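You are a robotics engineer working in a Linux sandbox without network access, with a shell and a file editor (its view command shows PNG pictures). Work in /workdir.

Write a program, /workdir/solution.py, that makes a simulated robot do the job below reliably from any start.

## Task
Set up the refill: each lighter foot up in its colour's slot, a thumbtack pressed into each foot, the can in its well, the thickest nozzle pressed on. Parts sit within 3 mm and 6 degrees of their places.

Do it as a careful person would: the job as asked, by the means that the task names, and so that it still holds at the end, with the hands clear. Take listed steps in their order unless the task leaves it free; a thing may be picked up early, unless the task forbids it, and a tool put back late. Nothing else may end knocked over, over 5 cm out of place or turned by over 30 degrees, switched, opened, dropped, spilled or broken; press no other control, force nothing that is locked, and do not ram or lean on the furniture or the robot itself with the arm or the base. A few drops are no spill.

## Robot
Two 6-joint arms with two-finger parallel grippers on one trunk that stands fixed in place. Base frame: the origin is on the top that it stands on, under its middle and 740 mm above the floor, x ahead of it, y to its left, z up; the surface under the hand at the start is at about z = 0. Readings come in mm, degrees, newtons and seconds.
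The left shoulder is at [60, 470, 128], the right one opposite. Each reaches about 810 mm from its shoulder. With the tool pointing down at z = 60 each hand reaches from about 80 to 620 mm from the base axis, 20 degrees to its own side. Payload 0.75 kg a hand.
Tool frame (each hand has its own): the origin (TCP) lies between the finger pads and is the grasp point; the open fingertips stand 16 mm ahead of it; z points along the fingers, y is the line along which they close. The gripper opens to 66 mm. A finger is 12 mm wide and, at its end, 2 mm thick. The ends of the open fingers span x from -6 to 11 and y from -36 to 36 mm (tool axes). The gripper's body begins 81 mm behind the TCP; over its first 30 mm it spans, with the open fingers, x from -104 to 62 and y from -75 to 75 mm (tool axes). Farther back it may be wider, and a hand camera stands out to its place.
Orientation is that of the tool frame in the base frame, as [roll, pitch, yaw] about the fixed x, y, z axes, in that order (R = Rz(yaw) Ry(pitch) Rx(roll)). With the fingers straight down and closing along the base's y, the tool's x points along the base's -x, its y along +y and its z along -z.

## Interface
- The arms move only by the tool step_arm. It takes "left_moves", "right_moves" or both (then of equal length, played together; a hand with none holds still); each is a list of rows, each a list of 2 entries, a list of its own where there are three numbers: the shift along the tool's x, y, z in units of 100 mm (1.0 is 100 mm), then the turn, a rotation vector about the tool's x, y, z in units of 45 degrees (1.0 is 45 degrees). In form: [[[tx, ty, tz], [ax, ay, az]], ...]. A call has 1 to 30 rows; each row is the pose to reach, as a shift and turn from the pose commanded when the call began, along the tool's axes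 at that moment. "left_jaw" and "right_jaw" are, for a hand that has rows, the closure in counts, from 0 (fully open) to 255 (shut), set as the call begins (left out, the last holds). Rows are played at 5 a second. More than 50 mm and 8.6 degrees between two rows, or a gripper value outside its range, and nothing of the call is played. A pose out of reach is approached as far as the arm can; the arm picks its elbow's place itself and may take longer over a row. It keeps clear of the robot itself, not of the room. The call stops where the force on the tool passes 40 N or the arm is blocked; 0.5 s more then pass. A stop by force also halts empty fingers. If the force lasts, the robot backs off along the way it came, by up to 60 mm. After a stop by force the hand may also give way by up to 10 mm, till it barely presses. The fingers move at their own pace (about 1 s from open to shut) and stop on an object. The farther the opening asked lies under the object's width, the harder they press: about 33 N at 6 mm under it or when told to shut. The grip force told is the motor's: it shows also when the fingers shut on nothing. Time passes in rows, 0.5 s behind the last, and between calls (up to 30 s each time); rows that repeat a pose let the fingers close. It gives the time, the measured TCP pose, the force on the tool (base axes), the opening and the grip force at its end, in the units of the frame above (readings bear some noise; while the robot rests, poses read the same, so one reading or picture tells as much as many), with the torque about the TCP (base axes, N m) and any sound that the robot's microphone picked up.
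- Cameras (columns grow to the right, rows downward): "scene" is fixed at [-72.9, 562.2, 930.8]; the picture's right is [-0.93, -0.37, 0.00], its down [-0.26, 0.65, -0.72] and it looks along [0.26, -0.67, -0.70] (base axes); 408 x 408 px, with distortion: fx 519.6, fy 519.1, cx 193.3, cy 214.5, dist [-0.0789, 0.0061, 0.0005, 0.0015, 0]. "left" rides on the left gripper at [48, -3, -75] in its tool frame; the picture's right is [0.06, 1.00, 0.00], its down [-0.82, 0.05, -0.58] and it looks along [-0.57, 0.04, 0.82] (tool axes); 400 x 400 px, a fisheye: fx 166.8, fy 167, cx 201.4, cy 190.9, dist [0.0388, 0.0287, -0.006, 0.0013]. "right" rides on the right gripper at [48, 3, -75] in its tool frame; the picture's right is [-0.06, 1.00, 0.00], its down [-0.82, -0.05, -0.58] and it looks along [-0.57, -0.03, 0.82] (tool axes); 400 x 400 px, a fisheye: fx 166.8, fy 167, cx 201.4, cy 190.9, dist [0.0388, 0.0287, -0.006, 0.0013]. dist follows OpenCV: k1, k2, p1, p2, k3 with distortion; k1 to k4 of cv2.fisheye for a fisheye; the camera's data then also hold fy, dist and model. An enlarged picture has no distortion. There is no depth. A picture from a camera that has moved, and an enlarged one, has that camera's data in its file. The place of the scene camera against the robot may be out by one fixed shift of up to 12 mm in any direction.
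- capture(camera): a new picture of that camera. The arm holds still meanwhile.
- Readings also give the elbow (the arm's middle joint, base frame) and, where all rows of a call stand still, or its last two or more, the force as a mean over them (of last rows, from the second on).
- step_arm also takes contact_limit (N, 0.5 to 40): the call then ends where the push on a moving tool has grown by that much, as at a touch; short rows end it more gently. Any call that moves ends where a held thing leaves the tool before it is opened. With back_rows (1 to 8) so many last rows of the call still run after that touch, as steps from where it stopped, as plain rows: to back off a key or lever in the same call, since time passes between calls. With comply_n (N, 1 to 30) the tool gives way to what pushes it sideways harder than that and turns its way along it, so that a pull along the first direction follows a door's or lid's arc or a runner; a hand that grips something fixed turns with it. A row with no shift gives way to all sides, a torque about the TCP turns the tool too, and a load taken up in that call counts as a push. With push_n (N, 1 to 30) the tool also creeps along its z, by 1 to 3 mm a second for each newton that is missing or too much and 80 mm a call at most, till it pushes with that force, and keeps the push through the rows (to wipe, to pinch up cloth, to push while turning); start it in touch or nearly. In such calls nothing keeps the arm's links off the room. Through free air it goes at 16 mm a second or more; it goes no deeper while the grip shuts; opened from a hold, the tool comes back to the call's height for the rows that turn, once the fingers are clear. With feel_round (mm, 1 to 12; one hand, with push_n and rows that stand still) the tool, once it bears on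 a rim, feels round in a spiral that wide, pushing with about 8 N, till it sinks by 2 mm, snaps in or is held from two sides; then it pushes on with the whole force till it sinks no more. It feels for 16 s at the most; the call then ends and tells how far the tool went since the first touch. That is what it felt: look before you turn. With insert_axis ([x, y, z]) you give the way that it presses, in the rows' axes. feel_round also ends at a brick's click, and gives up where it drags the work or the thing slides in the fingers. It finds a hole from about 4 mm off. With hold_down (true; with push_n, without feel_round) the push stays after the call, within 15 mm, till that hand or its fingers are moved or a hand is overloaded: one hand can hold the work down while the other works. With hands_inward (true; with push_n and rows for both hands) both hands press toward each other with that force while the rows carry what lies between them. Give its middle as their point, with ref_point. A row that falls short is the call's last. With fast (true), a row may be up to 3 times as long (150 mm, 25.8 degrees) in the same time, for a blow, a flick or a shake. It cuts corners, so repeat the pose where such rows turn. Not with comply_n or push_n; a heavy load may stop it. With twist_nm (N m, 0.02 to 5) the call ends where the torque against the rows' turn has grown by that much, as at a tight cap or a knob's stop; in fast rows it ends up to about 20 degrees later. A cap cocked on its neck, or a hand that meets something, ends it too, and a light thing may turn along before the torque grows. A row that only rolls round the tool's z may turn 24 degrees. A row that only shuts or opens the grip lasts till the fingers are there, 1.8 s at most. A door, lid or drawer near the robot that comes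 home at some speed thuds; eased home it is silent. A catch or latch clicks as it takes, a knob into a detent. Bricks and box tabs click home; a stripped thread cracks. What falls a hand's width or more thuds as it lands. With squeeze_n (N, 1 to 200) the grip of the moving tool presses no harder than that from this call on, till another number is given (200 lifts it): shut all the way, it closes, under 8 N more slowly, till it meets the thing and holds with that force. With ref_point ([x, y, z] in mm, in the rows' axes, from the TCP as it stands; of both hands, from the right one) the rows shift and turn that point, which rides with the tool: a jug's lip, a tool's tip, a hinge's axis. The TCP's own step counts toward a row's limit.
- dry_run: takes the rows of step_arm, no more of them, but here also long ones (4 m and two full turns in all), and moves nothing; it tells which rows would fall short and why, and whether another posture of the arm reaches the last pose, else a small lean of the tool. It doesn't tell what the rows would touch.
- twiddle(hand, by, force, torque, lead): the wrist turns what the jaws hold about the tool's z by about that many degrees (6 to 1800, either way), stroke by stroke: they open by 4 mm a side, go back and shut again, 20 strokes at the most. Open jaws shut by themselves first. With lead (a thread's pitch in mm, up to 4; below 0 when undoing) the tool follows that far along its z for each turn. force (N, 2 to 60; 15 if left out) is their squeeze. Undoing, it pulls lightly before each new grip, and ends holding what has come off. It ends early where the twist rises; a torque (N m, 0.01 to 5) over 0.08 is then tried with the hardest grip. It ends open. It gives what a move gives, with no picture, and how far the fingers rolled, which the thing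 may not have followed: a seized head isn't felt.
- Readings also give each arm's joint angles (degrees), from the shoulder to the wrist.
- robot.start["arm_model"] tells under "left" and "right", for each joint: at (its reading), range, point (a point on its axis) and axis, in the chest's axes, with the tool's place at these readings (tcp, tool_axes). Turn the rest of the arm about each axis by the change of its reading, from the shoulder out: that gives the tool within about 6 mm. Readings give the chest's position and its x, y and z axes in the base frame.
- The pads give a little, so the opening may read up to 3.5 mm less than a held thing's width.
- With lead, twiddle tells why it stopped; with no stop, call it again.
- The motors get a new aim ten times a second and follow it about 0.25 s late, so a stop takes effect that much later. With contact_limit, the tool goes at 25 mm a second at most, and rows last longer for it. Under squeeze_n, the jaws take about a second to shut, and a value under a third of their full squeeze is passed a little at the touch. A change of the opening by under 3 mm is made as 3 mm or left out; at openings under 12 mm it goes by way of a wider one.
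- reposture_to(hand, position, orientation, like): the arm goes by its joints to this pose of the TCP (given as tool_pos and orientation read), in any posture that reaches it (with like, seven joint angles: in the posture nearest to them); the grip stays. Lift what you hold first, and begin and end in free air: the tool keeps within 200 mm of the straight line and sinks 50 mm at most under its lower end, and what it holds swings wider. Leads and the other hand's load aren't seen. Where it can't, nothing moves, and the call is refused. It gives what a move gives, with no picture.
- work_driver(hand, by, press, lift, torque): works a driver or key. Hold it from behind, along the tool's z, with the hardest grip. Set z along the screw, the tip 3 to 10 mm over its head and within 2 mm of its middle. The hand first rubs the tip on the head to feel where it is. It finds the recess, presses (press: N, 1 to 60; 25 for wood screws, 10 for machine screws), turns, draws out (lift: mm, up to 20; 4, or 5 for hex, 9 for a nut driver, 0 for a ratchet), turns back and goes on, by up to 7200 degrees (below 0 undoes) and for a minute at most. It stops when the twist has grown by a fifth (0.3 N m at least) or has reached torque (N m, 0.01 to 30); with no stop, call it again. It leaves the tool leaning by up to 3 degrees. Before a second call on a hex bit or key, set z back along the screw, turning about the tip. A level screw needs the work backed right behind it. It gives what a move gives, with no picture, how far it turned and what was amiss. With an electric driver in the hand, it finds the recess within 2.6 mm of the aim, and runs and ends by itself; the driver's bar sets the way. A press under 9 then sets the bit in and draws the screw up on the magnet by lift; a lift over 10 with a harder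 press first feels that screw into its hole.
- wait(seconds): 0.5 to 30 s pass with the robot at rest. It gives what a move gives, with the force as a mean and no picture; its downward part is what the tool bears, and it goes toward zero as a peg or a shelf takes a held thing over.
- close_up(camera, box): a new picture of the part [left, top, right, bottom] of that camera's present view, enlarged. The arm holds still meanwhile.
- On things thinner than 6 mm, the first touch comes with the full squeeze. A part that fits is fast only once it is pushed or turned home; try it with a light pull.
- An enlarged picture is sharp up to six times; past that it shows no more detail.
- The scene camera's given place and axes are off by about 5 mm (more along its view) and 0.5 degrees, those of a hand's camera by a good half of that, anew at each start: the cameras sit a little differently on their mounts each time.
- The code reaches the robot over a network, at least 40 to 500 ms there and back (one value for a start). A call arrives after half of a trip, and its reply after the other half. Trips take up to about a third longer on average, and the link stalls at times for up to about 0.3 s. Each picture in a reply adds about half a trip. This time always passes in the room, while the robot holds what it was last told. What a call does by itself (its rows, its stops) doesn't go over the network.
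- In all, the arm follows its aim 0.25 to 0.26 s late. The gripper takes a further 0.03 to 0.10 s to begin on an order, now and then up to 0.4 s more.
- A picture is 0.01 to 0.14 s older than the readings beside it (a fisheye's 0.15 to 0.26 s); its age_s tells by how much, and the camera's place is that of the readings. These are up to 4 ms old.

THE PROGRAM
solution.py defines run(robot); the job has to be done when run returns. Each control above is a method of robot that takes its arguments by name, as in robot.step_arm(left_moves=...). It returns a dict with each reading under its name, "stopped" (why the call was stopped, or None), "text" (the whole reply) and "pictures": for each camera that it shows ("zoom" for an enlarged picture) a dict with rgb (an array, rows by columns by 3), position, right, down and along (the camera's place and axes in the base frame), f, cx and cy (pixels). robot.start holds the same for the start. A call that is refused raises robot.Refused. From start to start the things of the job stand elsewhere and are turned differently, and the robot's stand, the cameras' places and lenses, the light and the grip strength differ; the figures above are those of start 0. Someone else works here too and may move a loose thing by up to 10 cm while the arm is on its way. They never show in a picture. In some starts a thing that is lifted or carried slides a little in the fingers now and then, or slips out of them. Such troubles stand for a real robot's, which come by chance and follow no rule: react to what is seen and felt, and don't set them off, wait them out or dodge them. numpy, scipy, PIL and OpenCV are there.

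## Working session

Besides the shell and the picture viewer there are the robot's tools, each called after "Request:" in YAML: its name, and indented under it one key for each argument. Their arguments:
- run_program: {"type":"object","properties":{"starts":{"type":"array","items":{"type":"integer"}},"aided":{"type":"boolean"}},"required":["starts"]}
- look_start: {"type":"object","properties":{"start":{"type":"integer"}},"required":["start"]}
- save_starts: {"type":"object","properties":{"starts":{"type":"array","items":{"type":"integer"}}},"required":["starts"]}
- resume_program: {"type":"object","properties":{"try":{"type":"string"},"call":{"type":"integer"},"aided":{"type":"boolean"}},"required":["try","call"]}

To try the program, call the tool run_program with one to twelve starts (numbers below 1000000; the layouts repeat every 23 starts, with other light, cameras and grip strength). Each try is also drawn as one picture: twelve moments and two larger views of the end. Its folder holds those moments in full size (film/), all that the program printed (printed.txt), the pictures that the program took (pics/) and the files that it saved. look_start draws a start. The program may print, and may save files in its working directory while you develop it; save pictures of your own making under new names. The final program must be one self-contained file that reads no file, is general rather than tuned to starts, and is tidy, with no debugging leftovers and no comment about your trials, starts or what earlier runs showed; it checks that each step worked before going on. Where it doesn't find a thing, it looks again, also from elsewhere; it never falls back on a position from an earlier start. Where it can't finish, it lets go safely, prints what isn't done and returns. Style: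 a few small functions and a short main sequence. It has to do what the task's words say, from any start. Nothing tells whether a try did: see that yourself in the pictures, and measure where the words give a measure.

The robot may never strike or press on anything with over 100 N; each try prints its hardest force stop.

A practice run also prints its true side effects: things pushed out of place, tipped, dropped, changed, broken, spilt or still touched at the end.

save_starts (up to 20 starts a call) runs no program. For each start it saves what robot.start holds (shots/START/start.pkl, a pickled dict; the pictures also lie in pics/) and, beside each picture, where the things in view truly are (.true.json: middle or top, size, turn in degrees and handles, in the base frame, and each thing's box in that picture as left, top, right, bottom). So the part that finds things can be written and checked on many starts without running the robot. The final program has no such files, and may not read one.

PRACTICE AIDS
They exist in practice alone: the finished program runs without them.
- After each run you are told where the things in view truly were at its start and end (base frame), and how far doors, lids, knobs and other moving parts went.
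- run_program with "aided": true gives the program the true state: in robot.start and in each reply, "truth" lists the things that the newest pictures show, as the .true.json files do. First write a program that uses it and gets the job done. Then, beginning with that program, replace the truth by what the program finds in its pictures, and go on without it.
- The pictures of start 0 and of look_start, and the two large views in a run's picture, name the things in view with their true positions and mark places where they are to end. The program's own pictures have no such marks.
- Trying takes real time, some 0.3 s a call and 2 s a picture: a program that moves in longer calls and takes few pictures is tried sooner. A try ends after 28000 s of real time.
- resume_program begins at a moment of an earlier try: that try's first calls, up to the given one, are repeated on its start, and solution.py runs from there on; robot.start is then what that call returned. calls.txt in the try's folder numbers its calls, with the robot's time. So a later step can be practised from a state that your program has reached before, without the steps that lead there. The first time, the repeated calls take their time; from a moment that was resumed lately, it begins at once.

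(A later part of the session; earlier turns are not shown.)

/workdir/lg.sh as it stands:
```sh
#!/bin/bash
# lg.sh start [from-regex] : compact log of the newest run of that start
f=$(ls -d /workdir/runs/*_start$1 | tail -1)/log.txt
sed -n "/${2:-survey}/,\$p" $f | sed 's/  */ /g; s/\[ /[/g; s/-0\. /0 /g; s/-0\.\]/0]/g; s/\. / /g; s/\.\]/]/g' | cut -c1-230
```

```bash
cd /workdir; cat src/g_find.py src/h_bench.py
```

```text
# ---------------------------------------------------------------- the parts, and finding them in a picture

class Kind(NamedTuple):
    name: str
    shape: list  # its coloured part
    bare: list  # its other pieces
    ends: tuple  # lowest and highest z of all of it
    half: tuple  # half its size along x and y
    rest: tuple  # lying: the height of its origin, and how far its lower end is raised (degrees)
    metal: tuple  # the z range of its metal end
    leans: tuple  # how far the tool leans to pick it up standing, the best first
    grip: float  # the z at which it is gripped
    widths: tuple  # what the opening reads when it is held
    entry: float  # how deep it goes into its place
    leeway: float  # how exactly it has to be aimed
    swivel: float  # how far it may turn in the fingers
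    near: float  # the distance for a close look


LIGHTERS = Kind("lighter", LIGHTER, [], (-81, 0), (6.9, 12.4), (6.9, 0), (-80, -72), (), -16, (20, 27), 30, 0.9, 12, 190)
TACKS = Kind("thumbtack", TACK, PIN, (-9, 13.1), (4.5, 4.5), (4.45, 4), (), (), 7.5, (2.5, 9.5), 9, 0.6, 12, 150)
NOZZLES = Kind("nozzle", NOZZLE, [], (0, 13), (3.8, 3.8), (3.8, 11), (), (0, 15, 30, 42), 10.5, (2, 8), 6, 0.4, 0.2, 150)
CANS = Kind("can", CAN, CAN_TOP, (-127.3, 12.1), (19.6, 19.6), (19.6, 0), (-5, 10), (0, 20), -26, (34, 41), 30, 0.8, 12, 260)


class Part:
    """A part that belongs at a place in the frame of its base: another part, or else the rack."""

    def __init__(self, kind, colour, place, base=None):
        self.kind, self.colour, self.place, self.base = kind, colour, place, base
        self.frame, self.hints, self.laid_at = None, [], []  # where it is, where it may be, where it has been laid
        self.seated, self.done, self.tries = False, False, 0

    @property
    def name(self):
        return f"{self.colour} {self.kind.name}" + (f" on the {self.base.name}" if self.base else "")

    def goal(self):
        return pose(carry(self.base.frame, self.place) if self.base else self.place)

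    def middle(self, frame=None):
        return carry(self.frame if frame is None else frame, np.mean(self.kind.ends) * UP)

    def centre(self, frame):
        """The middle of its coloured part."""
        heights = np.vstack(self.kind.shape)[:, 2]
        return carry(frame, (heights.min() + heights.max()) / 2 * UP)

    def level(self, frame):
        """The height of what it rests on."""
        return frame[2, 3] + self.kind.ends[0] if standing(frame) else carry(frame, np.vstack(self.kind.shape))[:, 2].min()

    def box(self, frame=None, grow=0):
        half, (low, high) = np.add(self.kind.half, grow), self.kind.ends
        return Box((*-half, low - grow), (*half, high + grow), self.frame if frame is None else frame, 0.5 * half[0])


def standing(frame):
    return frame[2, 2] > 0.7


def in_well(point):
    return length(point[:2] - WELL) < 23


def level_under(view, pixel):
    """The height of the surface that the view shows at the pixel."""
    if in_well(view.on_level(pixel, RACK_TOP)):
        return RACK_FLOOR
    for box in RACK:
        top = box.corners[:, 2].max()
        if box.distance(view.on_level(pixel, top + 4) - 5 * UP) < 0:
            return top
    return 0


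def metal_end(view, kind, frame):
    """How busy the picture is where the part's metal end would be."""
    grid = np.array([(kind.half[0] * np.sign(frame[2, 0]) / 2, y, z)
                     for y in np.linspace(-0.8, 0.8, 12) * kind.half[1] for z in np.linspace(*kind.metal, 6)])
    return length(np.diff(view.sample(view.pixels(carry(frame, grid))).reshape(12, 6, 3), axis=0)).mean()


def fit_patch(view, mask, kind, frame, spread=ON_TABLE):
    frame = fit_masks([view], [mask], kind, frame, spread)
    return frame, agreement([view], [mask], kind, frame)


def fit_outline(view, mask, kind, pixels):
    """The pose in which a part of that kind best explains a patch of the mask, with its score."""
    level, (height, dip) = level_under(view, pixels.mean(0)), kind.rest
    outline = view.on_level(pixels, level + height)
    centre, along = outline.mean(0), np.linalg.svd(outline - outline.mean(0), full_matrices=False)[2][0]
    middle = np.mean([extreme(np.vstack(kind.shape)[:, 2]) for extreme in (min, max)])
    guesses = [lying(centre, bearing(way), dip) @ pose(-middle * UP) for way in (along, -along)]
    fits = [fit_patch(view, mask, kind, moved(guess, (level + height - guess[2, 3]) * UP)) for guess in guesses]
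    fits = [max(fits, key=lambda fit: metal_end(view, kind, fit[0]) if kind.metal else fit[1])]
    if kind.leans or kind is TACKS:  # it may stand; a thumbtack on its head
        turn, above = (180, kind.ends[1] - middle) if kind is TACKS else (0, middle - kind.ends[0])
        guess = pose(view.on_level(pixels.mean(0), level + above), turn * X) @ pose(-middle * UP)
        fits.append(fit_patch(view, mask, kind, guess, (above, above, 0, 0, 0, 0)))
    return max(fits, key=lambda fit: fit[1])


def spot(view, part):
    """Poses, each with its score, in which the view may show the part."""
    kind, mask = part.kind, mask_of(view, part.colour)
    if kind is CANS:
        return [fit_outline(view, mask, kind, np.argwhere(mask)[:, ::-1])] if mask.sum() > 200 else []
    area = np.ptp(np.vstack(kind.shape)[:, 2]) * 2 * kind.half[1]
    return [fit_outline(view, mask, kind, view.pixels(outline)) for outline in blobs(view, mask, kind.half[0], 0.15 * area, 2.5 * area)]


def leaflet_box(frame, half_width):
    """The leaflet, which leans back from its lower edge at the frame."""
    return Box((0, -half_width, 0), (120, half_width, 300), frame @ pose(turn=27 * Y))


def find_leaflet(views):
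    """The leaflet's lower edge is the long straight step from the table up to its brighter paper."""
    xs, ys = np.arange(45, 260, 2.0), np.arange(-420, 360, 10.0)
    points = np.stack(np.meshgrid(xs, ys, [0], indexing="ij"), -1)[:, :, 0]
    total, count = np.zeros((2, *points.shape[:2]))
    for view in views:
        hidden = cv2.remap(view.painted(view.covers, 10).astype(np.uint8), view.pixels(points).astype(np.float32), None, 0)
        seen = view.holds(points, 6) & (hidden == 0)
        far, near = (view.sample(view.pixels(points + 3 * side * X)).mean(-1) + 1 for side in (1, -1))
        total += seen * np.clip(np.log(far / near), -0.3, 0.3)
        count += seen
    steps, edges = total / np.maximum(count, 1), []
    for x, turn in itertools.product(xs, range(-25, 26)):
        line = x - ys * np.tan(np.radians(turn))
        sums = np.convolve(map_coordinates(steps, [(line - xs[0]) / 2, range(len(ys))], order=1), np.ones(42), "same")
        edges.append((sums.max(), line[sums.argmax()], ys[sums.argmax()] - 5, turn))
    strength, x, y, turn = max(edges)
    return leaflet_box(pose((x - 2, y, 0), turn * UP), 222) if strength > 4 else None


def find_clutter(views, known):
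    """Boxes round the wooden things that don't belong to the job."""
    boxes = []
    for view in views:
        for outline in blobs(view, mask_of(view, "wood") & ~view.painted([box.corners for box in known], 6), 12, 2100, 20000):
            middle, size, turn = cv2.minAreaRect(outline[:, :2].astype(np.float32))
            half = np.divide(size, 2)
            boxes.append(Box((*-half, -20), (*half, 38), pose((*middle, 0), turn * UP)))
    return boxes


# ---------------------------------------------------------------- the bench, and what lies where on it

STATIONS = [(x, y, 45) for row, y in enumerate((-250, -90, 70, 230)) for x in (55, -95, -245)[::(-1) ** row]]
SURVEYS = [((0, 0, 0), 0), ((-50, 60, 0), 15), ((40, -60, 0), 30)]  # shift of the stations, slant of the looks
SLOTS = Box((-10, -30, 0), (22, 110, 60))


class Bench:
    """The two hands, the parts of the job and all else that is in their way."""

    def __init__(self, robot):
        self.right, self.left = Hand(robot, "right"), Hand(robot, "left")
        self.lighters = [Part(LIGHTERS, colour, (SLOT_X, y, RACK_FLOOR + 81)) for colour, y in zip(COLOURS, SLOT_YS)]
        self.tacks = [Part(TACKS, "green", (0, 0, 0), lighter) for lighter in self.lighters]
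        self.can = Part(CANS, "blue", (*WELL, RACK_FLOOR + 127.3))
        self.nozzle = Part(NOZZLES, "black", (0, 0, 6.7), self.can)
        self.parts = [*self.lighters, *self.tacks, self.can, self.nozzle]
        self.furniture, self.leaflet = [OTHER_NOZZLES, *NEXT_BENCH], None
        self.missed = []  # tool poses in which a grasp has failed

    def obstacles(self, *but):
        return [TABLE, *RACK, *self.furniture, self.leaflet or leaflet_box(pose(60 * X), 260),
                *(part.box() for part in self.parts if part.frame is not None and part not in but)]

    def go(self, hand, goal):
        """Brings the hand, and the part that it may hold, to the goal."""
        part, points = hand.part, gripper(float(hand.read("width")))
        if part:
            points = np.r_[points, skin([part.box(hand.held).corners])]
        hand.resting = False
        travel(hand, goal, self.obstacles(part) + [ANYWHERE] * (self.can.frame is None), points)

    def rest(self, hand):
        if not hand.resting:
            self.go(hand, hand.parked())
            hand.resting = True

    def use(self, hand):
        """Takes the other hand out of this one's way."""
        self.rest(self.left if hand is self.right else self.right)

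    def look(self, point, distance, radius, slant=0):
        """A picture of the point by the handier hand; None if neither gets there."""
        for hand in (self.right, self.left)[::1 if point[1] < 170 else -1]:
            goal = viewpoint(hand, point, distance, self.obstacles(), slant)
            if goal is not None:
                self.use(hand)
                hand.jaws(66)
                with contextlib.suppress(NoWay):
                    self.go(hand, goal)
                    hand.wait(1)
                    return hand.look(point, radius)
        return None

    def sightings(self, part, views):
        """Where the views may show the part, each pose with its score, the likeliest first."""
        others = [other for other in self.parts if other.frame is not None and other is not part]
        for view in views:
            view.covers += [self.leaflet.corners] + [other.box(grow=3 * (part.kind in (other.kind, NOZZLES))).corners
                                                     for other in others if other.seated]
        taken = [*self.furniture[1:], *(other.box(grow=4 * (part.kind is NOZZLES)) for other in others)]
        taken += [SLOTS] * (part.kind is NOZZLES)
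        fits = [fit for view in views for fit in spot(view, part)
                if all(box.distance(part.middle(fit[0])) > 0 for box in taken)]
        return sorted(fits, key=lambda fit: -fit[1])


def survey(bench, shift, slant):
    """Looks over the whole bench and notes for each loose part where it may be."""
    loose = [part for part in (bench.can, *bench.lighters, *bench.tacks, bench.nozzle) if not part.seated]
    for part in loose:
        part.frame = None
    views = [view for view in (bench.look(np.add(station, shift), 270, 130, slant) for station in STATIONS) if view]
    if bench.leaflet is None:
        bench.leaflet = find_leaflet(views) or leaflet_box(pose(120 * X), 260)
        bench.furniture += find_clutter(views, (bench.leaflet, *RACK))
        for lighter, colour in zip(bench.lighters, slot_colours(views)):
            lighter.colour = colour
    for part in loose:
        part.hints = []
        for frame, score in bench.sightings(part, views):
            if (score > 0.4 or part.kind is CANS) and all(length(part.middle(frame) - part.middle(h)) > 15 for h in part.hints):
                part.hints.append(frame)
        if part.kind is CANS:
            confirm(bench, part)
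        elif part.hints:
            part.frame = part.hints[0]


def refit(views, part, frame, spread):
    """The part's pose near the frame, and how well it is seen."""
    kind = part.kind
    if kind is CANS and standing(frame):
        frame, share = fit_can(views, frame, spread)
        if spread[4] > 1:
            frame = fit_edges(views, frame, spread, lambda view, at: np.r_[can_edges(view, at), silhouette(view, at, CAN, CAN_TOP)], (10, 8, 6, 4, 3))[0]
        return frame, share + 0.25
    masks = [mask_of(view, part.colour) for view in views]
    if kind is TACKS and len(views) == 2 and not part.seated:
        frame = find_pin(views, masks, kind, frame)
    else:
        frame = fit_masks(views, masks, kind, frame, spread)
    if len(views) == 2:
        frame = fit_silhouette(views, kind, frame, spread, (6, 4, 3, 2))
    return frame, agreement(views, masks, kind, frame)


def close_look(bench, part, frame):
    """The part as a close look at the frame shows it, with its score."""
    kind = part.kind
    view = bench.look(part.middle(frame), kind.near + 20, 30 + np.ptp(kind.ends) / 2, 35 * (kind is CANS and standing(frame)))
    return (bench.sightings(part, [view] if view else []) + [(frame, 0)])[0]


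def confirm(bench, part):
    """Takes close looks at the places where the part may be, till one of them shows it."""
    while part.hints:
        hint, part.frame = part.hints.pop(0), None
        frame, score = close_look(bench, part, hint)
        if score > 0.4 and (length(part.middle(frame) - part.middle(hint)) > 25 or standing(frame) != standing(hint)):
            frame, score = close_look(bench, part, frame)
        if part.kind is CANS and score > 0.4 and standing(frame):
            view = bench.look(frame[:3, 3], 190, 45, 25)
            frame, score = refit([view], part, frame, (10, 10, 0, 0, 0, 0)) if view else (frame, 0)
        if score > 0.66:
            part.frame, part.hints = frame, [frame]
            return True
    part.frame = None
    return False


def find(bench, part):
    for shift, slant in SURVEYS:
        if confirm(bench, part):
            return
        survey(bench, shift, slant)
    if not confirm(bench, part):
        part.tries += 3
        raise Trouble(f"the {part.name} is nowhere to be seen")
```

```bash
cd /workdir; cat src/i_grasp.py
```

```text
# ---------------------------------------------------------------- choosing a grasp

PAD = np.array([(x, 0, 16.7 - back) for back in np.arange(0, 40, 0.5)
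                for x in np.linspace(-1.2 - 0.475 * back, 8.9 + 0.266 * back, 15)])
SPARE_SPOTS = np.array([(x, y, 0) for x in range(-260, 70, 20) for y in range(-280, 260, 20)], float)
WORK_ZONE = Box((-160, -140, -20), (300, 300, 300))  # what the hands need round the rack


class Grasp(NamedTuple):
    hand: Hand
    held: np.ndarray  # the part in the tool frame
    opening: float


def pinch(point, depth, heading=0, lean=0, roll=0):
    """The tool pose with the point amid the pads and their lowest corner by the depth under it."""
    pad = carry(tool_pose(point, heading, lean, roll), PAD)
    middle = pad[np.abs(pad[:, 2] - pad[:, 2].min() - depth) < 0.6].mean(0)
    return tool_pose(2 * point - middle, heading, lean, roll)


def handy_grasps(part, frame, hand):
    """Ways to take the part by the end that goes up, the handiest first."""
    point = carry(frame, part.kind.grip * UP)
    if standing(frame):
        tools = [pinch(point, 4.5, heading, lean) for lean in part.kind.leans for heading in sorted(range(-180, 180, 20), key=abs)]
    else:
        tools = [pinch(point, point[2] - part.level(frame), bearing(-frame[:3, 2]), lean, 180) for lean in (40, 30, 20, 10, 0)]
    return [Grasp(hand, inverse(tool) @ frame, 2 * part.kind.half[1] + slack) for slack in (15, 7) for tool in tools]


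def odd_grasps(part, hands):
    """Ways to take the part from all sides, also off the pads' middle or with one finger higher.
    Each comes with its drawback, in millimetres of room."""
    kind, frame = part.kind, part.frame
    span = 4.5 if standing(frame) or np.ptp(kind.ends) < 30 else 28
    for turn, lean, roll in itertools.product(range(0, 360, 15), (0, 8, 15, 23, 32, 42, 55), (0, 180)):
        heading = bearing(-frame[:3, 2]) + turn
        ahead, across = pose(turn=heading * UP)[:3, :2].T
        askew = min(abs(across @ frame[:3, 2]), 1)
        width = 2 * kind.half[1] * np.sqrt(1 - askew ** 2) + np.ptp(kind.ends) * askew
        if width > 50 or roll and not lean:
            continue
        point = carry(frame, kind.grip * UP) if standing(frame) else part.middle() * askew + part.centre(frame) * (1 - askew)
        tool = pinch(point, 4.5 if standing(frame) else point[2] - part.level(frame), heading, lean, roll)
        for hand, slack, shift, tilt in itertools.product(hands, (15, 7), (0, 1, -1), (0, 1, -1)):
            rise = abs(tilt) * 0.1 * (width + slack)
            aimed = pose(point + shift * span * ahead + rise * UP, 12 * tilt * ahead) @ pose(-point) @ tool
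            drawback = 1.2 * askew + lean / 50 + 0.9 * (abs(shift) + abs(tilt) + (slack < 10)) + 1.5 * hands.index(hand)
            yield drawback, Grasp(hand, inverse(aimed) @ frame, width + slack)


def look_point(part, frame):
    return frame[:3, 3] if part.kind is CANS and standing(frame) else part.centre(frame)


def hover_pose(part, frame, grasp):
    """From here, turned as for the grasp, the hand takes its last look."""
    return grasp.hand.facing(look_point(part, frame), min(part.kind.near, 190), frame @ inverse(grasp.held))


def workable(part, frame, grasp, obstacles, least=1):
    """The room with which the hand can look at the part in this frame and come down on it; None if it is under the least."""
    hand, points, rooms = grasp.hand, gripper(round(grasp.opening)), []
    tool, hover = frame @ inverse(grasp.held), hover_pose(part, frame, grasp)
    for stop in (tool, moved(tool, 20 * UP), moved(tool, 45 * UP), hover):
        rooms.append(room(stop, points, obstacles))
        if rooms[-1] <= least:
            return None
    seen = in_sight(carry(hover, hand.mount[:3, 3]), look_point(part, frame), obstacles)
    return min(rooms) if seen and hand.reaches(tool) and hand.reaches(hover) else None


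def admitted(bench, frame, grasp):
    """Whether the grasp hasn't failed here before, and the robot itself has nothing against it."""
    tool = frame @ inverse(grasp.held)
    return all(length(gap(tool, missed)) > 5 for missed in bench.missed) and grasp.hand.admits(moved(tool, -6 * UP))


def seating(bench, part, held, slope=0.2):
    """The part's goal, turned about its axis so that the right hand can bring it there; None if it can't.
    Over another part the fingers have to slope down."""
    goals = [part.goal() @ pose(turn=turn * UP) for turn in range(0, 360, 180 if part.kind is LIGHTERS else 15)]
    tools = [goal @ inverse(held) for goal in goals]
    if tools[0][2, 0] > 0.1 or abs(tools[0][2, 1]) > 0.3 or part.base and tools[0][2, 2] > -slope:
        return None
    for tool in sorted(tools, key=lambda tool: abs(bearing(tool[:3, 2] - tool[:3, 0])))[:7]:
        if room(tool, gripper(2 * part.kind.half[1] + 15), bench.obstacles(part, part.base)) > 1 and bench.right.reaches(tool):
            return tool @ held
    return None


def final_grasp(bench, part):
    """A grasp in which the right hand can take the part straight to its place."""
    obstacles = bench.obstacles(part)
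    return next((grasp for grasp in handy_grasps(part, part.frame, bench.right) if workable(part, part.frame, grasp, obstacles)
                 and seating(bench, part, grasp.held, 0.3) is not None and admitted(bench, part.frame, grasp)), None)


def easiest_grasp(bench, part, *but):
    """The grasp by either hand that has the most room for its drawback, and the measure of that."""
    obstacles = [box for box in bench.obstacles(part, *but) if box.distance(part.middle()) < 330]
    best, best_ease = None, -14
    for drawback, grasp in sorted(odd_grasps(part, [bench.right, bench.left]), key=lambda way: way[0]):
        least = max(best_ease + drawback + 0.2, -8)
        spare = workable(part, part.frame, grasp, obstacles, least) if least < 4 else None
        if spare is not None and admitted(bench, part.frame, grasp):
            best, best_ease = grasp, min(spare, 4) - drawback
    return best, best_ease


def laid(part, grasp, middle, heading):
    """The part on the table at that spot. What stands on its head is tipped, so that it falls over."""
    place = part.frame
    if place[2, 2] < -0.7:
        tool = place @ inverse(grasp.held)
        place = moved(place, 0, np.copysign(50, tool[2, 0] - 0.1) * tool[:3, 1])
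    place = moved(place, 0, (heading - (45 if standing(place) else bearing(-place[:3, 2]))) * UP)
    return moved(place, (middle - part.middle(place)) * [1, 1, 0] - part.level(place) * UP)


def spare_place(bench, part, grasp):
    """A free place to which the hand can take the part, and from which the right hand can take it on."""
    obstacles = bench.obstacles(part)
    later = obstacles + [lighter.box(lighter.goal(), 14) for lighter in bench.lighters]
    free = np.min([box.distance(SPARE_SPOTS + 5 * UP) for box in later[1:]], 0)
    if part.kind is CANS and standing(part.frame):
        costs = -np.minimum(free, 3 * WORK_ZONE.distance(SPARE_SPOTS))
    else:
        away = length(SPARE_SPOTS - part.middle())
        costs = np.maximum(away, 200 - 2 * away) - 20 * np.minimum(free - np.ptp(part.kind.ends) / 2 - 30, 0)
        costs += 200 * (SPARE_SPOTS[:, 0] < -230) + 200 * (length(SPARE_SPOTS - carry(bench.right.base, SHOULDER)) < 240)
        costs += sum(300 * (length(SPARE_SPOTS - spot) < 45) for spot in part.laid_at)
    spots = [SPARE_SPOTS[index] for index in np.argsort(costs) if free[index] > 12]
    for onward, headings in ((0, (45, 0, 90, -45)), (0, (135, 180)), (4, (135, 180, 0, -45, -135, -90))):
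        for middle, heading in itertools.product(spots, headings):
            place = laid(part, grasp, middle, heading)
            then = handy_grasps(part, place, bench.right)[onward]
            if (workable(part, place, then, later) and workable(part, place, grasp, obstacles, -1) is not None
                    and admitted(bench, place, grasp) and admitted(bench, place, then)):
                return place
    return part.frame


# ---------------------------------------------------------------- picking up and putting down

def holding(hand, part):
    low, high = part.kind.widths
    return low < hand.read("width") < max(high, min(np.ptp(part.kind.ends), 25)) + 1


def last_look(bench, part, grasp):
    """Hovers over the part and finds it once more. Gives the line of sight, scaled to a rise of 1."""
    hand, kind, frame = grasp.hand, part.kind, part.frame
    hand.jaws(66)
    bench.go(hand, hover_pose(part, frame, grasp))
    hand.wait(1)
    upright_can = kind is CANS and standing(frame)
    view = hand.look(look_point(part, frame), 45 if upright_can else 12 + np.ptp(kind.ends) / 2)
    found, score = refit([view], part, frame, (10, 10, 0, 0, 0, 0) if abs(frame[2, 2]) > 0.7 else ON_TABLE)
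    rival = 0 if upright_can else max([0] + [fit[1] for fit in bench.sightings(part, [view])])
    if (score < max(0.65, rival - 0.04) or length(gap(frame, found)) > 15
            or workable(part, found, grasp, bench.obstacles(part), -11) is None):
        raise Trouble(f"the {part.name} isn't as it was")
    part.frame, part.hints = found, [found]
    sight = view.camera[:3, 3] - look_point(part, found)
    return sight / sight[2]


def touch_down(part, grasp, sight):
    """Lowers the open fingers round the lying part till they touch. It lies where the line of sight meets that level."""
    hand = grasp.hand
    for _ in range(3):
        tool = part.frame @ inverse(grasp.held)
        hand.close_in(moved(tool, 5 * UP), 0.8 if grasp.opening < 32 else 1.5)
        shift = hand.push(tool, 3.5) * sight
        part.frame = moved(part.frame, shift)
        miss = (gap(hand.where(), tool)[:3] + shift) @ np.cross(tool[:3, 1], UP)
        if abs(miss) < 2 * part.kind.leeway or shift[2] < -3:
            break
    hand.ease_off()


def pick(bench, part, grasp):
    hand = grasp.hand
    bench.use(hand)
    bench.missed.append(part.frame @ inverse(grasp.held))
    sight = last_look(bench, part, grasp)
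    tool, upright = part.frame @ inverse(grasp.held), standing(part.frame)
    hand.jaws(grasp.opening)
    hand.move(moved(tool, 45 * UP), 0.6)
    hand.move(moved(tool, 13 * UP), 0.25)
    if upright:
        hand.close_in(tool, 2 * part.kind.leeway)
    else:
        touch_down(part, grasp, sight)
    hand.grip(gently=upright and part.kind is NOZZLES)
    hand.part, hand.grasp = part, grasp
    hand.held = moved(grasp.held, (inverse(hand.where()) @ part.frame - grasp.held)[:3, 3] * [1, 0, 1])
    hand.move(moved(hand.where(), 45 * UP), 0.6)
    if not holding(hand, part):
        raise Trouble(f"the {part.name} isn't in the hand")
    bench.missed.pop()


def release(hand, width):
    """Opens the fingers a little and draws them back."""
    hand.ease_off()
    hand.jaws(min(width + 16, 66))
    hand.part = None
    tool = hand.where()
    hand.move(moved(tool, 20 * (UP - tool[:3, 2])), 0.6)


def put_down(bench, hand):
    part, grasp = hand.part, hand.grasp
    bench.use(hand)
    place = spare_place(bench, part, grasp)
    tool = place @ inverse(grasp.held)
    bench.go(hand, moved(tool, 30 * UP))
    hand.move(moved(tool, 10 * UP), 0.6)
    hand.push(tool, 3)
    part.frame, part.hints = place, [place]
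    part.laid_at.append(part.middle())
    release(hand, hand.read("width"))


def clear_away(bench, part):
    """Lays the part on a free place, or else a neighbour that leaves the hand too little room."""
    bench.rest(bench.left)
    bench.rest(bench.right)
    grasp, ease = easiest_grasp(bench, part)
    for other in bench.parts if ease < 0 else ():
        near = other is not part and other.frame is not None and not other.seated and other.box().distance(part.middle()) < 100
        if near and min(easiest_grasp(bench, part, other)[1], easiest_grasp(bench, other)[1]) > ease + 1.5:
            return confirm(bench, other) and clear_away(bench, other)
    if grasp is None:
        raise Trouble(f"the {part.name} can't be gripped")
    pick(bench, part, grasp)
    return put_down(bench, grasp.hand)


def fetch(bench, part):
    """Takes the part into the right hand. Where it lies awkwardly, it is laid elsewhere first."""
    for _ in range(4):
        find(bench, part)
        bench.use(bench.right)
        grasp = final_grasp(bench, part)
        if grasp:
            return pick(bench, part, grasp)
        clear_away(bench, part)
    raise Trouble(f"the {part.name} lies awkwardly")
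```

```bash
cd /workdir; cat src/j_seat.py src/k_main.py ex/util.py ex/full.py
```

```text
# ---------------------------------------------------------------- putting a part into its place

IN_RACK, ON_BASE = (2, 2, 2, 0.3, 0.3, 3), (2, 2, 3, 4, 4, 0)  # spreads of a pose


def watch(bench, part):
    """Brings the left camera to where it sees the part's place from the side."""
    hand, point = bench.left, part.goal()[:3, 3] - 27 * UP * (part.kind is CANS)
    goals = [hand.facing(point, distance, tool_pose(point, -90, 53)) for distance in range(220, 400, 30)]
    bench.go(hand, next((goal for goal in goals if hand.reaches(goal)), goals[-1]))
    hand.wait(1)
    bench.right.wait(0.5)


def measure(bench, part, frame, spread):
    """The part's pose near the frame as both hands' cameras see it; None if they don't."""
    height, radius = {"lighter": (-30, 55), "can": (-5, 30) if part.seated else (-57, 85)}.get(part.kind.name, (5, 18))
    views = [hand.look(carry(frame, height * UP), radius) for hand in (bench.right, bench.left)]
    views[1].covers += views[0].covers + [other.box(grow=1).corners for other in bench.parts
                                          if other.seated and other.frame[1, 3] > frame[1, 3] + 20]
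    for view in views if part.kind is LIGHTERS else ():
        y = part.place[1]
        view.covers.append(np.array(rectangle(PATCH_X, y, RACK_TOP, 20, 30)))
        if part.seated and view.camera[2, 2] > -0.9:
            view.covers.append(block((SLOT_X - 8, y - 14, 10), (SLOT_X + 8, y + 14, RACK_TOP + 2)))
    height = views[1].camera[2, 3]
    frame, score = refit(views, part, frame, spread)
    if score < (0.4 if part.kind is TACKS and not part.seated else 0.55):
        return None
    return moved(frame, (height - views[1].camera[2, 3]) / 2 * UP)


def aim(bench, part, goal):
    """Brings the held part just over its goal, by the cameras. Gives the goal as they see it."""
    hand, kind = bench.right, part.kind
    bench.go(hand, moved(goal, (kind.entry + 14) * UP) @ inverse(hand.held))
    watch(bench, part)
    if part.base:
        frame = measure(bench, part.base, pose(part.base.frame[:3, 3]), IN_RACK)
        if frame is None:
            part.base.done = False
            raise Trouble(f"the {part.base.name} isn't in its place")
        goal = moved(goal, carry(frame, part.place) - goal[:3, 3])
    over, end = moved(goal, (kind.entry + 3) * UP), kind.ends[0] * UP
    for _ in range(4):
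        frame = measure(bench, part, hand.where() @ hand.held, (3, 1.5, 3, kind.swivel / 4, kind.swivel, 0))
        if frame is None or not holding(hand, part) or seating(bench, part, inverse(hand.where()) @ frame) is None:
            raise Trouble(f"the {part.name} doesn't sit well in the hand")
        hand.held = inverse(hand.where()) @ frame
        if length((carry(frame, end) - carry(over, end)) * [1, 1, 0.3]) < 1.3 * kind.leeway and frame[2, 2] > 0.997:
            break
        hand.close_in(over @ inverse(hand.held), kind.leeway, carry(hand.held, end), 8)
    return goal


def insert(bench, part):
    """Lowers the held part into its place. Where it stops short, it is lifted and aimed anew."""
    hand, kind = bench.right, part.kind
    for _ in range(8):
        goal = seating(bench, part, hand.held)
        if goal is None:
            break
        tool = aim(bench, part, goal) @ inverse(hand.held)
        left = hand.push(tool, 6)
        if part.base is None and left > 6:
            left = hand.feel_in(tool, 9)
        elif kind is TACKS and 5 < left < kind.entry - 1:
            left = hand.push(tool, 8)
        if left < 0.6 * kind.entry + (kind is TACKS) and holding(hand, part):
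            part.frame, part.seated = moved(goal, left * UP), True
            return release(hand, 2 * kind.half[1])
        hand.move(moved(hand.where(), 15 * UP), 0.5)
    raise Trouble(f"the {part.name} doesn't go in")


def inspect(bench, part):
    """Looks at the seated part with both cameras. Tells whether it sits where it should."""
    hand, lighter = bench.right, part.kind is LIGHTERS
    top = part.frame[:3, 3] if lighter else look_point(part, part.frame)
    hand.jaws(66)
    for heading, lean in ((0, -11.5 if lighter else 30), (20, 10), (-20, 20)):
        if not hand.reaches(hand.facing(top, 160, tool_pose(top, heading, lean))):
            continue
        bench.go(hand, hand.facing(top, 160, tool_pose(top, heading, lean)))
        watch(bench, part)
        frame = measure(bench, part, pose(part.frame[:3, 3]), ON_BASE if part.base else IN_RACK)
        if frame is not None:
            part.frame = frame
            return length(frame[:3, 3] - part.goal()[:3, 3]) < 4 and frame[2, 2] > np.cos(np.radians(5))
    part.seated, part.frame = False, None
    raise Trouble(f"the {part.name} isn't in its place")


def settle(bench, part):
    """Grips the seated part from straight above, across the way it leans, which squares it, and pushes it home."""
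    hand, kind, goal = bench.right, part.kind, part.goal()
    point = carry(part.frame, (-4 if kind is LIGHTERS else kind.grip) * UP)
    point[:2] = (point[:2] + goal[:2, 3]) / 2
    leans_x = abs(part.frame[0, 2]) > abs(part.frame[1, 2]) + 0.04
    tool = pinch(point, 4.5, 90 if kind is LIGHTERS or leans_x else 0)
    bench.rest(bench.left)
    hand.jaws(2 * kind.half[0] + 16)
    bench.go(hand, moved(tool, 45 * UP))
    hand.move(moved(tool, 15 * UP), 0.6)
    hand.close_in(tool, 0.7)
    hand.grip(gently=kind is NOZZLES)
    tool = moved(tool, goal[:3, 3] - [*point[:2], part.frame[2, 3]])
    hand.push(tool, 30 if part.base else 4)
    if hand.reply.get("heard"):
        part.frame = goal
    release(hand, 2 * kind.half[0])


def finish(bench, part):
    """Sees to it that the seated part is square and home. A thumbtack and the nozzle are heard to snap home."""
    inspect(bench, part)
    for attempt in range(3):
        settle(bench, part)
        part.done = inspect(bench, part) and (part.base is None or "snap" in bench.right.sounds or attempt == 2)
        if part.done:
            return
    raise Trouble(f"the {part.name} doesn't sit right")


# ---------------------------------------------------------------- the job

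def learn_arms(bench):
    """Calibrates both arms on the rack, which also tells where the robot's own body is."""
    bench.left.cross(bench.left.parked(), 240)
    for hand in (bench.right, bench.left):
        hand.base = bench.right.base if hand is bench.left else inverse(pose(FIRST_LOOK))
        learn_arm(hand)
        hand.cross(hand.parked(), TRAVEL_Z)
    trunk, shoulder = bench.right.base, bench.right.base @ pose(SHOULDER)
    bench.furniture += post(shoulder, 103, 22) + post(shoulder, 75, 200) + post(trunk, 58, 900)


def make_way(bench, part):
    """Lays the part elsewhere if it is in the hands' way, or would be hard to get at beside the lighters."""
    def in_the_way():
        if part.kind is CANS:
            return part.frame is None or WORK_ZONE.distance(part.middle()) < 0
        return part.frame is not None and SLOTS.distance(part.middle()) < 85
    if not part.seated and in_the_way():
        find(bench, part)
        if in_the_way():
            clear_away(bench, part)


def install(bench, part):
    part.tries += 1
    if part is not bench.can:
        make_way(bench, bench.can)
    if not part.seated:
        fetch(bench, part)
        bench.right.sounds = []
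        insert(bench, part)
    finish(bench, part)


def recheck(bench, part):
    part.done, was_done = False, part.done
    part.done = was_done and inspect(bench, part)


def withdraw(bench):
    bench.rest(bench.left)
    bench.rest(bench.right)


def let_go(bench):
    """Lays down what a hand still holds, or draws it back from where it was stopped.
    A part that it has lost over its place may have gone in."""
    for hand in (bench.right, bench.left):
        hand.wait(0.5)
        part = hand.part
        if part and holding(hand, part):
            put_down(bench, hand)
        elif not hand.resting and hand.read("width") < 60:
            if part and length((hand.where() @ hand.held)[:2, 3] - part.goal()[:2, 3]) < 5:
                part.frame, part.seated = part.goal(), True
            release(hand, hand.read("width"))


def attempt(times, step, bench, *arguments):
    """Tries the step so many times at most, each time with empty hands. Tells whether it went through."""
    for _ in range(times):
        try:
            let_go(bench)
            step(bench, *arguments)
            return True
        except Trouble as trouble:
            print(f"Trouble: {trouble}.")
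    return False


def next_part(bench):
    return next((part for part in bench.parts if not part.done and part.tries < 7 and (part.base is None or part.base.done)), None)


def assemble(bench):
    """Installs the parts in their order and checks them all once more, till nothing is left that can be done."""
    for _ in range(4):
        for part in itertools.islice(iter(lambda: next_part(bench), None), 60):
            attempt(1, install, bench, part)
        for part in bench.parts:
            attempt(1, recheck, bench, part)
        if next_part(bench) is None:
            break


def run(robot):
    bench = Bench(robot)
    if attempt(2, learn_arms, bench) and attempt(3, survey, bench, *SURVEYS[0]):
        for part in (bench.can, *bench.tacks, bench.nozzle):
            attempt(2, make_way, bench, part)
        assemble(bench)
    attempt(3, withdraw, bench)
    undone = [part.name for part in bench.parts if not part.done]
    print(f"Not done: the {', the '.join(undone)}." if undone else "The refill is set up.")


# ---- dev harness
import pickle,time,sys,os,traceback
np.set_printoptions(precision=1,suppress=True,linewidth=200)
LOG=open('log.txt','w');SHOTS=[];B=[None];DEPTH=[0];VIEWS=[]
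def save(name,im): cv2.imwrite(name+'.png',np.ascontiguousarray(im[:,:,::-1]))
def dump(name,obj): pickle.dump(obj,open(name+'.pkl','wb'))
def now(): return max(h.reply['time_s'] for h in (B[0].right,B[0].left))
NCALL=[0];CAP=[4000]
def log(*a): print('%4.0f #%d'%(now(),NCALL[0]),' '*DEPTH[0],*a,file=LOG,flush=True)
_print=print
def print(*a,**k):
    if k: _print(*a,**k)
    else: log('PRINT',*a)
def fr(F): return 'None' if F is None else '%s %s'%(F[:3,3],'tilt%s yaw%.0f'%(np.degrees(np.arcsin(F[:2,2].clip(-1,1))),bearing(F[:3,0])) if standing(F) else 'down%.0f'%bearing(-F[:3,2]))
def tl(T): return '%s head%.0f lean%.0f roll%s'%(T[:3,3].round(),bearing(T[:3,2]-1e-3*T[:3,0]),np.degrees(np.arccos(np.clip(-T[2,2],-1,1))),'0' if T[2,0]<0 else '180')
def txt(x):
    if isinstance(x,Part): return x.name.replace('green thumbtack on the','tack').replace(' on the blue can','')
    if isinstance(x,Hand): return x.side
    if isinstance(x,Grasp): return '<%s open%.0f>'%(x.hand.side,x.opening)
    if isinstance(x,np.ndarray): return fr(x) if x.shape==(4,4) else str(x)
    if isinstance(x,tuple): return ' '.join(map(txt,x))
    if isinstance(x,float): return '%.2f'%x
    if isinstance(x,np.bool_): return str(x)
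    return str(x) if isinstance(x,(int,str,bool)) or x is None else ''
def trace(name,after=None):
    f=globals()[name]
    def g(*a,**k):
        log(name,*[t for t in map(txt,a) if t]);DEPTH[0]+=1;t=time.process_time()
        try:
            r=f(*a,**k)
            if r is not None or after: log('=',txt(r),after(r,*a) if after else '')
            return r
        except Trouble as e:
            if not hasattr(e,'seen'): e.seen=1;log('!!',e)
            raise
        finally: DEPTH[0]-=1
    globals()[name]=g
def note(tag,v,pts=()):
    im=np.clip(v.rgb*(170./np.mean(v.grey)),0,255).astype(np.uint8).copy()
    cv2.drawContours(im,cv2.findContours(v.hidden().astype(np.uint8),0,1)[0],-1,(0,120,255),1)
    for p in (v.pixels(pts) if len(pts) else ()): cv2.circle(im,tuple((p.clip(-999,999)*16).astype(int)),14,(255,0,255),-1,16,4)
    if v.camera[2,1]>0: im=im[::-1,::-1].copy()
    cv2.putText(im,'%d %s'%(len(SHOTS),tag),(4,22),0,.75,(0,0,0),5);cv2.putText(im,'%d %s'%(len(SHOTS),tag),(4,22),0,.75,(255,255,0),2)
    SHOTS.append(im)
_refit=refit
def refit(views,part,frame,spread):
    D=[dict(v.__dict__) for v in views];F,sc=_refit(views,part,frame,spread)
    log('refit@%d'%len(SHOTS),part.kind.name[:7],fr(F),'%.2f'%sc,'moved',gap(frame,F)[:3],'dz%.1f'%(views[-1].camera[2,3]-D[-1]['camera'][2,3]))
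    VIEWS.append((len(SHOTS),D,part.kind.name,part.colour,frame,spread,F,sc))
    for v in views:
        pts=np.r_[can_edges(v,F),silhouette(v,F,CAN,CAN_TOP)][:,0] if part.kind is CANS and standing(frame) else silhouette(v,F,part.kind.shape+part.kind.bare)[:,0]
        note('%s %.2f'%(part.kind.name[:7],sc),v,carry(F,pts))
    return F,sc
_sight=Bench.sightings
def sightings(self,part,views):
    R=_sight(self,part,views)
    if len(views)==1:
        v=views[0];log('spot@%d'%len(SHOTS),[fr(F)+' %.2f'%s for F,s in R[:3]]);VIEWS.append((len(SHOTS),[dict(v.__dict__)],part.kind.name,part.colour))
        note('spot %.2f'%(R[0][1] if R else 0),v,carry(R[0][0],silhouette(v,R[0][0],part.kind.shape+part.kind.bare)[:,0]) if R else ())
    elif part.kind is NOZZLES:
        VIEWS.append((-len(SHOTS)-1,[dict(v.__dict__) for v in views],'survey'))
    return R
Bench.sightings=sightings
_adm=Hand.admits
def admits(self,goal):
    r=_adm(self,goal);NCALL[0]+=1
    if not r and NCALL[0]<1500: log('refused',self.side,tl(goal))
    return r
Hand.admits=admits
_call=Hand.call
def call(self,control,**k):
    r=_call(self,control,**k);NCALL[0]+=1
    if r['time_s']>CAP[0]: raise RuntimeError('cap')
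    if r.get('stopped') or r.get('heard'): log('**',self.side,(r.get('stopped') or '').replace('the commanded pose is now the measured one',''),r.get('heard'),self.where()[:3,3],self.read('contact_force'))
    return r
Hand.call=call
_look=Hand.look
def look(self,*a): NCALL[0]+=1;return _look(self,*a)
Hand.look=look
_ci=Hand.close_in
def close_in(self,goal,tolerance,tip=(0,0,0),tries=6):
    n=NCALL[0];_ci(self,goal,tolerance,tip,tries);log('close_in',NCALL[0]-n,carry(goal,tip)-carry(self.where(),tip),gap(self.where(),goal)[3:])
Hand.close_in=close_in
_push=Hand.push
def push(hand,tool,force,*a):
    o=[];p=hand.play
    def play(*a,**k):
        r=p(*a,**k);g=gap(tool,hand.where());o.append('%.1f:%.0f'%(g[2],hand.read('contact_force')[2])+('(%.1f,%.1f)'%tuple(g[:2]) if len(o)<3 else ''));return r
    hand.play=play
    try: r=_push(hand,tool,force,*a)
    finally: del hand.play
    log('push',' '.join(o if len(o)<14 else o[:6]+['..']+o[-6:]),'lat',gap(tool,hand.where())[:2],'F',hand.read('contact_force'),'w',hand.read('width'));return r
Hand.push=push
_grip=Hand.grip
def grip(hand,gently):
    o=[];p=hand.play
    def play(*a,**k):
        r=p(*a,**k);o.append('%.1f/%.0fN/%.0f'%(hand.read('width'),hand.read('gripper_force'),hand.read('contact_force')[2]));return r
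    hand.play=play
    try: _grip(hand,gently)
    finally: del hand.play
    log('grip',*o)
Hand.grip=grip
_feel=Hand.feel_in
def feel_in(hand,tool,force):
    r=_feel(hand,tool,force);log('feel',gap(tool,hand.where()),hand.read('contact_force'));return r
Hand.feel_in=feel_in
for n in 'install','clear_away','insert','settle','inspect','spare_place','withdraw','make_way','easiest_grasp': trace(n)
trace('survey',lambda r,b,*a:'\n'+'\n'.join('       %s: %s'%(p.name,' | '.join(fr(h) for h in p.hints[:3])) for p in b.parts if not p.seated))
trace('pick',lambda r,b,p,g:'%s w%.1f'%(tl(p.frame@inverse(g.held)),g.hand.read('width')))
_init=Bench.__init__
def binit(b,r): _init(b,r);B[0]=b
Bench.__init__=binit
_learn=learn_arm
def learn_arm(h):
    key='_'.join(str(x) for x in h.robot.start['pictures']['right']['position']);f=f'/workdir/cache/{h.side}_{key}.pkl'
    if os.path.exists(f): h.faults,h.base=pickle.load(open(f,'rb'));h.grey=table_grey(View(h.robot.start['pictures'][h.side],np.eye(4)))
    else: _learn(h);pickle.dump((h.faults,h.base),open(f,'wb'));log('learnt',h.side,h.faults,h.base[:3,3])
_sr=sight_rack
def sight_rack(v,g):
    r=_sr(v,g);log('rack',None if r is None else gap(np.eye(4),r[0]));return r
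def wrap(f):
    def run(robot):
        t=time.time()
        try: f(robot)
        except Exception: traceback.print_exc(file=LOG);_print(traceback.format_exc()[-300:])
        finally:
            log('end real %.0f cpu %.0f'%(time.time()-t,time.process_time()));LOG.flush();dump('shots',[cv2.imencode('.jpg',s,[1,92])[1] for s in SHOTS]);dump('views',VIEWS)
    return run
run=wrap(run)
```

```bash
cd /workdir; ls -d runs/*040*; ./lg.sh 27 "install black nozzle" | head -120
```

```text
runs/040_start23
runs/040_start24
runs/040_start25
runs/040_start26
runs/040_start27
runs/040_start28
runs/040_start30
runs/040_start31
runs/040_start32
runs/040_start33
runs/040_start39
runs/040_start42
2697 #1397 install black nozzle
2697 #1397 make_way blue can
2721 #1406 spot@143 ['[41.6 -274.5 3.8] down4 0.92']
2725 #1410 spot@144 ['[41.7 -274.5 3.8] down4 0.93']
2725 #1410 clear_away black nozzle
2730 #1412 easiest_grasp black nozzle
2730 #1413 = <right open23> 3.14 
2730 #1413 pick black nozzle <right open23>
2737 #1417 refit@145 nozzle [42.6 -274.4 3.8] down4 0.96 moved [0.9 0.1 0 ] dz0.0
2737 #1417 spot@146 ['[42.6 -274.4 3.8] down4 0.96']
2754 #1423 close_in 3 [-0.4 0.2 -0.3] [-0.3 -0.3 0.2]
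2756 #1425 push 3.7:6(0.8,0.0) 3.6:9(0.8,0.0) lat [0.8 0 ] F [2.6 1.2 8.9] w 22.6
2766 #1427 close_in 2 [-0.5 0.2 0.2] [0.1 -0.1 0 ]
2772 #1432 push 3.9:4(0.5,-0.2) 1.9:5(-0.0,-0.4) 0.8:4(0.1,-0.4) -0.0:6 -0.1:14 lat [0 -0.2] F [-2.2 0 14.1] w 22.6
2778 #1436 grip 6.5/33N/3
2779 #1437 = None [39 -275 20] head4 lean0 roll0 w6.6
2779 #1437 spare_place black nozzle <right open23>
2779 #1439 = [-15.5 -235.5 4.6] down45 
2793 #1448 push 7.3:3(0.4,-0.0) 5.3:2(1.3,0.2) 4.3:3(0.4,-0.0) 2.5:6 2.5:12 lat [0.3 -0.3] F [-0.5 -1.4 12.4] w 6.4
2808 #1459 spot@147 ['[-16 -234.8 3.8] down44 0.90']
2808 #1460 pick black nozzle <right open23>
2822 #1466 refit@148 nozzle [-13.2 -235.1 3.8] down45 0.98 moved [2.8 -0.3 0 ] dz0.0
2822 #1466 spot@149 ['[-13.2 -235.1 3.8] down45 0.98']
2840 #1472 close_in 3 [-0.6 -0.1 -0.3] [0.1 0.3 -0.1]
2841 #1473 push 5.2:14(0.6,0.0) lat [0.6 0 ] F [-7.1 -0.8 14.2] w 22.4
2860 #1477 close_in 4 [-0.1 0.4 1.1] [0.1 -0.2 -0.1]
2864 #1481 push 2.6:3(0.6,-0.3) 1.3:2(0.1,0.0) 0.4:2(0.4,-0.0) -0.2:14 lat [1.2 -0.4] F [-7.4 -2 14.1] w 22.0
2868 #1483 grip 3.9/33N/3
2870 #1484 = None [-28 -250 18] head45 lean40 roll180 w3.9
2870 #1484 insert black nozzle
2902 #1497 refit@150 can [0.2 -74.7 134.6] tilt[0 0] yaw-0 0.96 moved [0.1 -0.6 0.3] dz-0.3
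2902 #1499 refit@152 nozzle [0.6 -73.4 158.4] tilt[-0.1 0 ] yaw0 0.91 moved [1.1 0.5 -2.2] dz-0.4
2919 #1502 close_in 3 [-0.1 -0.2 0.1] [0 -0.1 -0.1]
2919 #1504 refit@154 nozzle [-0.1 -74.6 150.3] tilt[0 0] yaw0 0.90 moved [-0.4 -0.1 0 ] dz0.0
2930 #1513 push 7.1:3(0.1,0.8) 5.1:3(-0.2,-0.4) 4.7:2(0.0,-0.5) 2.7:4 1.8:4 1.3:4 1.3:7 1.6:8 1.4:9 lat [1.2 0.7] F [-0.5 0.1 8.9] w 3.9
2936 #1517 inspect black nozzle
2947 #1526 refit@156 nozzle [0.3 -73.6 139.4] tilt[-0.5 0 ] yaw-0 0.91 moved [0.2 0.5 -3 ] dz-2.4
2947 #1526 = True 
2947 #1526 settle black nozzle
2982 #1538 close_in 3 [-0.3 0.3 0.2] [0 -0.2 0.2]
2987 #1540 grip 6.7/18N/5 6.7/18N/6
2993 #1545 push -1.3:11(1.3,0.5) -1.4:12(1.2,0.6) -2.2:13(1.3,0.7) -3.5:14 -4.5:12 lat [1 0.1] F [4.8 2.7 12 ] w 6.7
2999 #1549 inspect black nozzle
3024 #1561 refit@158 nozzle [0.2 -73.5 139.5] tilt[-0.9 -0.1] yaw-0 0.93 moved [-0.1 0.1 -1.1] dz-2.1
3024 #1561 = True 
3024 #1561 settle black nozzle
3055 #1572 close_in 2 [-0.1 0 1.2] [0 0 0.1]
3060 #1574 grip 6.7/17N/5 6.7/17N/5
3065 #1578 push -2.1:10(0.6,0.7) -2.2:12(0.7,0.8) -2.7:13(1.1,0.7) -4.2:12 lat [0.6 0.4] F [4.1 2.7 12 ] w 6.8
3070 #1582 inspect black nozzle
3095 #1594 refit@160 nozzle [0.3 -73.3 139.6] tilt[-0.8 -0.1] yaw-0 0.94 moved [0.1 0.2 -0.9] dz-2.3
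3095 #1594 = True 
3095 #1594 settle black nozzle
3126 #1605 close_in 2 [0.4 0.3 0 ] [0.2 -0.2 -0.2]
3131 #1607 grip 7.2/6N/5 7.2/6N/5
3137 #1612 push -1.2:6(-0.4,0.1) -1.4:6(-0.3,0.1) -2.2:7(0.2,0.7) -3.4:7 -4.5:7 lat [0.1 0.5] F [1.3 0.5 7.1] w 7.2
3141 #1615 inspect black nozzle
3166 #1627 refit@162 nozzle [0.3 -73.6 139.4] tilt[-0.5 0 ] yaw-0 0.93 moved [0 -0.3 -1.3] dz-2.4
3166 #1627 = True 
3170 #1629 inspect purple lighter
3180 #1637 refit@164 lighter [5.7 -9 89.9] tilt[0 0] yaw-1 0.79 moved [-0.5 -0.2 1 ] dz2.3
3180 #1637 = True 
3184 #1639 inspect yellow lighter
3192 #1647 refit@166 lighter [7 40.2 88.8] tilt[0 0] yaw2 0.82 moved [1.5 -1 0.5] dz1.0
3192 #1647 = True 
3196 #1649 inspect red lighter
3205 #1657 refit@168 lighter [5.7 91.1 86.4] tilt[0 0] yaw1 0.76 moved [-0.4 -0.6 -0.8] dz-0.0
3205 #1657 = True 
3209 #1659 inspect tack purple lighter
3219 #1667 refit@170 thumbta [6.3 -9 88.1] tilt[-0.3 1.8] yaw0 0.95 moved [-0.1 0.1 -0.2] dz-1.2
3219 #1667 = True 
3222 #1669 inspect tack yellow lighter
3231 #1677 refit@172 thumbta [7 40 86.8] tilt[-2.6 0.3] yaw0 0.93 moved [0.1 -0.1 -0.3] dz-1.0
3231 #1677 = True 
3234 #1679 inspect tack red lighter
3243 #1687 refit@174 thumbta [6.4 90.3 86 ] tilt[-2.1 0.1] yaw0 0.92 moved [-0.1 -0.1 -0.6] dz-1.2
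3243 #1687 = True 
3246 #1689 inspect blue can
3257 #1697 refit@176 can [0.1 -73.5 134.2] tilt[0 0] yaw-0 0.84 moved [0 0.6 -0.1] dz-0.5
3257 #1697 = True 
3260 #1699 inspect black nozzle
3268 #1707 refit@178 nozzle [0.3 -73.5 139.5] tilt[-0.7 0.2] yaw0 0.92 moved [-0.1 0.1 -1.1] dz-2.5
3268 #1707 = True 
3272 #1709 withdraw
3292 #1716 PRINT The refill is set up.
3292 #1716 end real 3591 cpu 110
```

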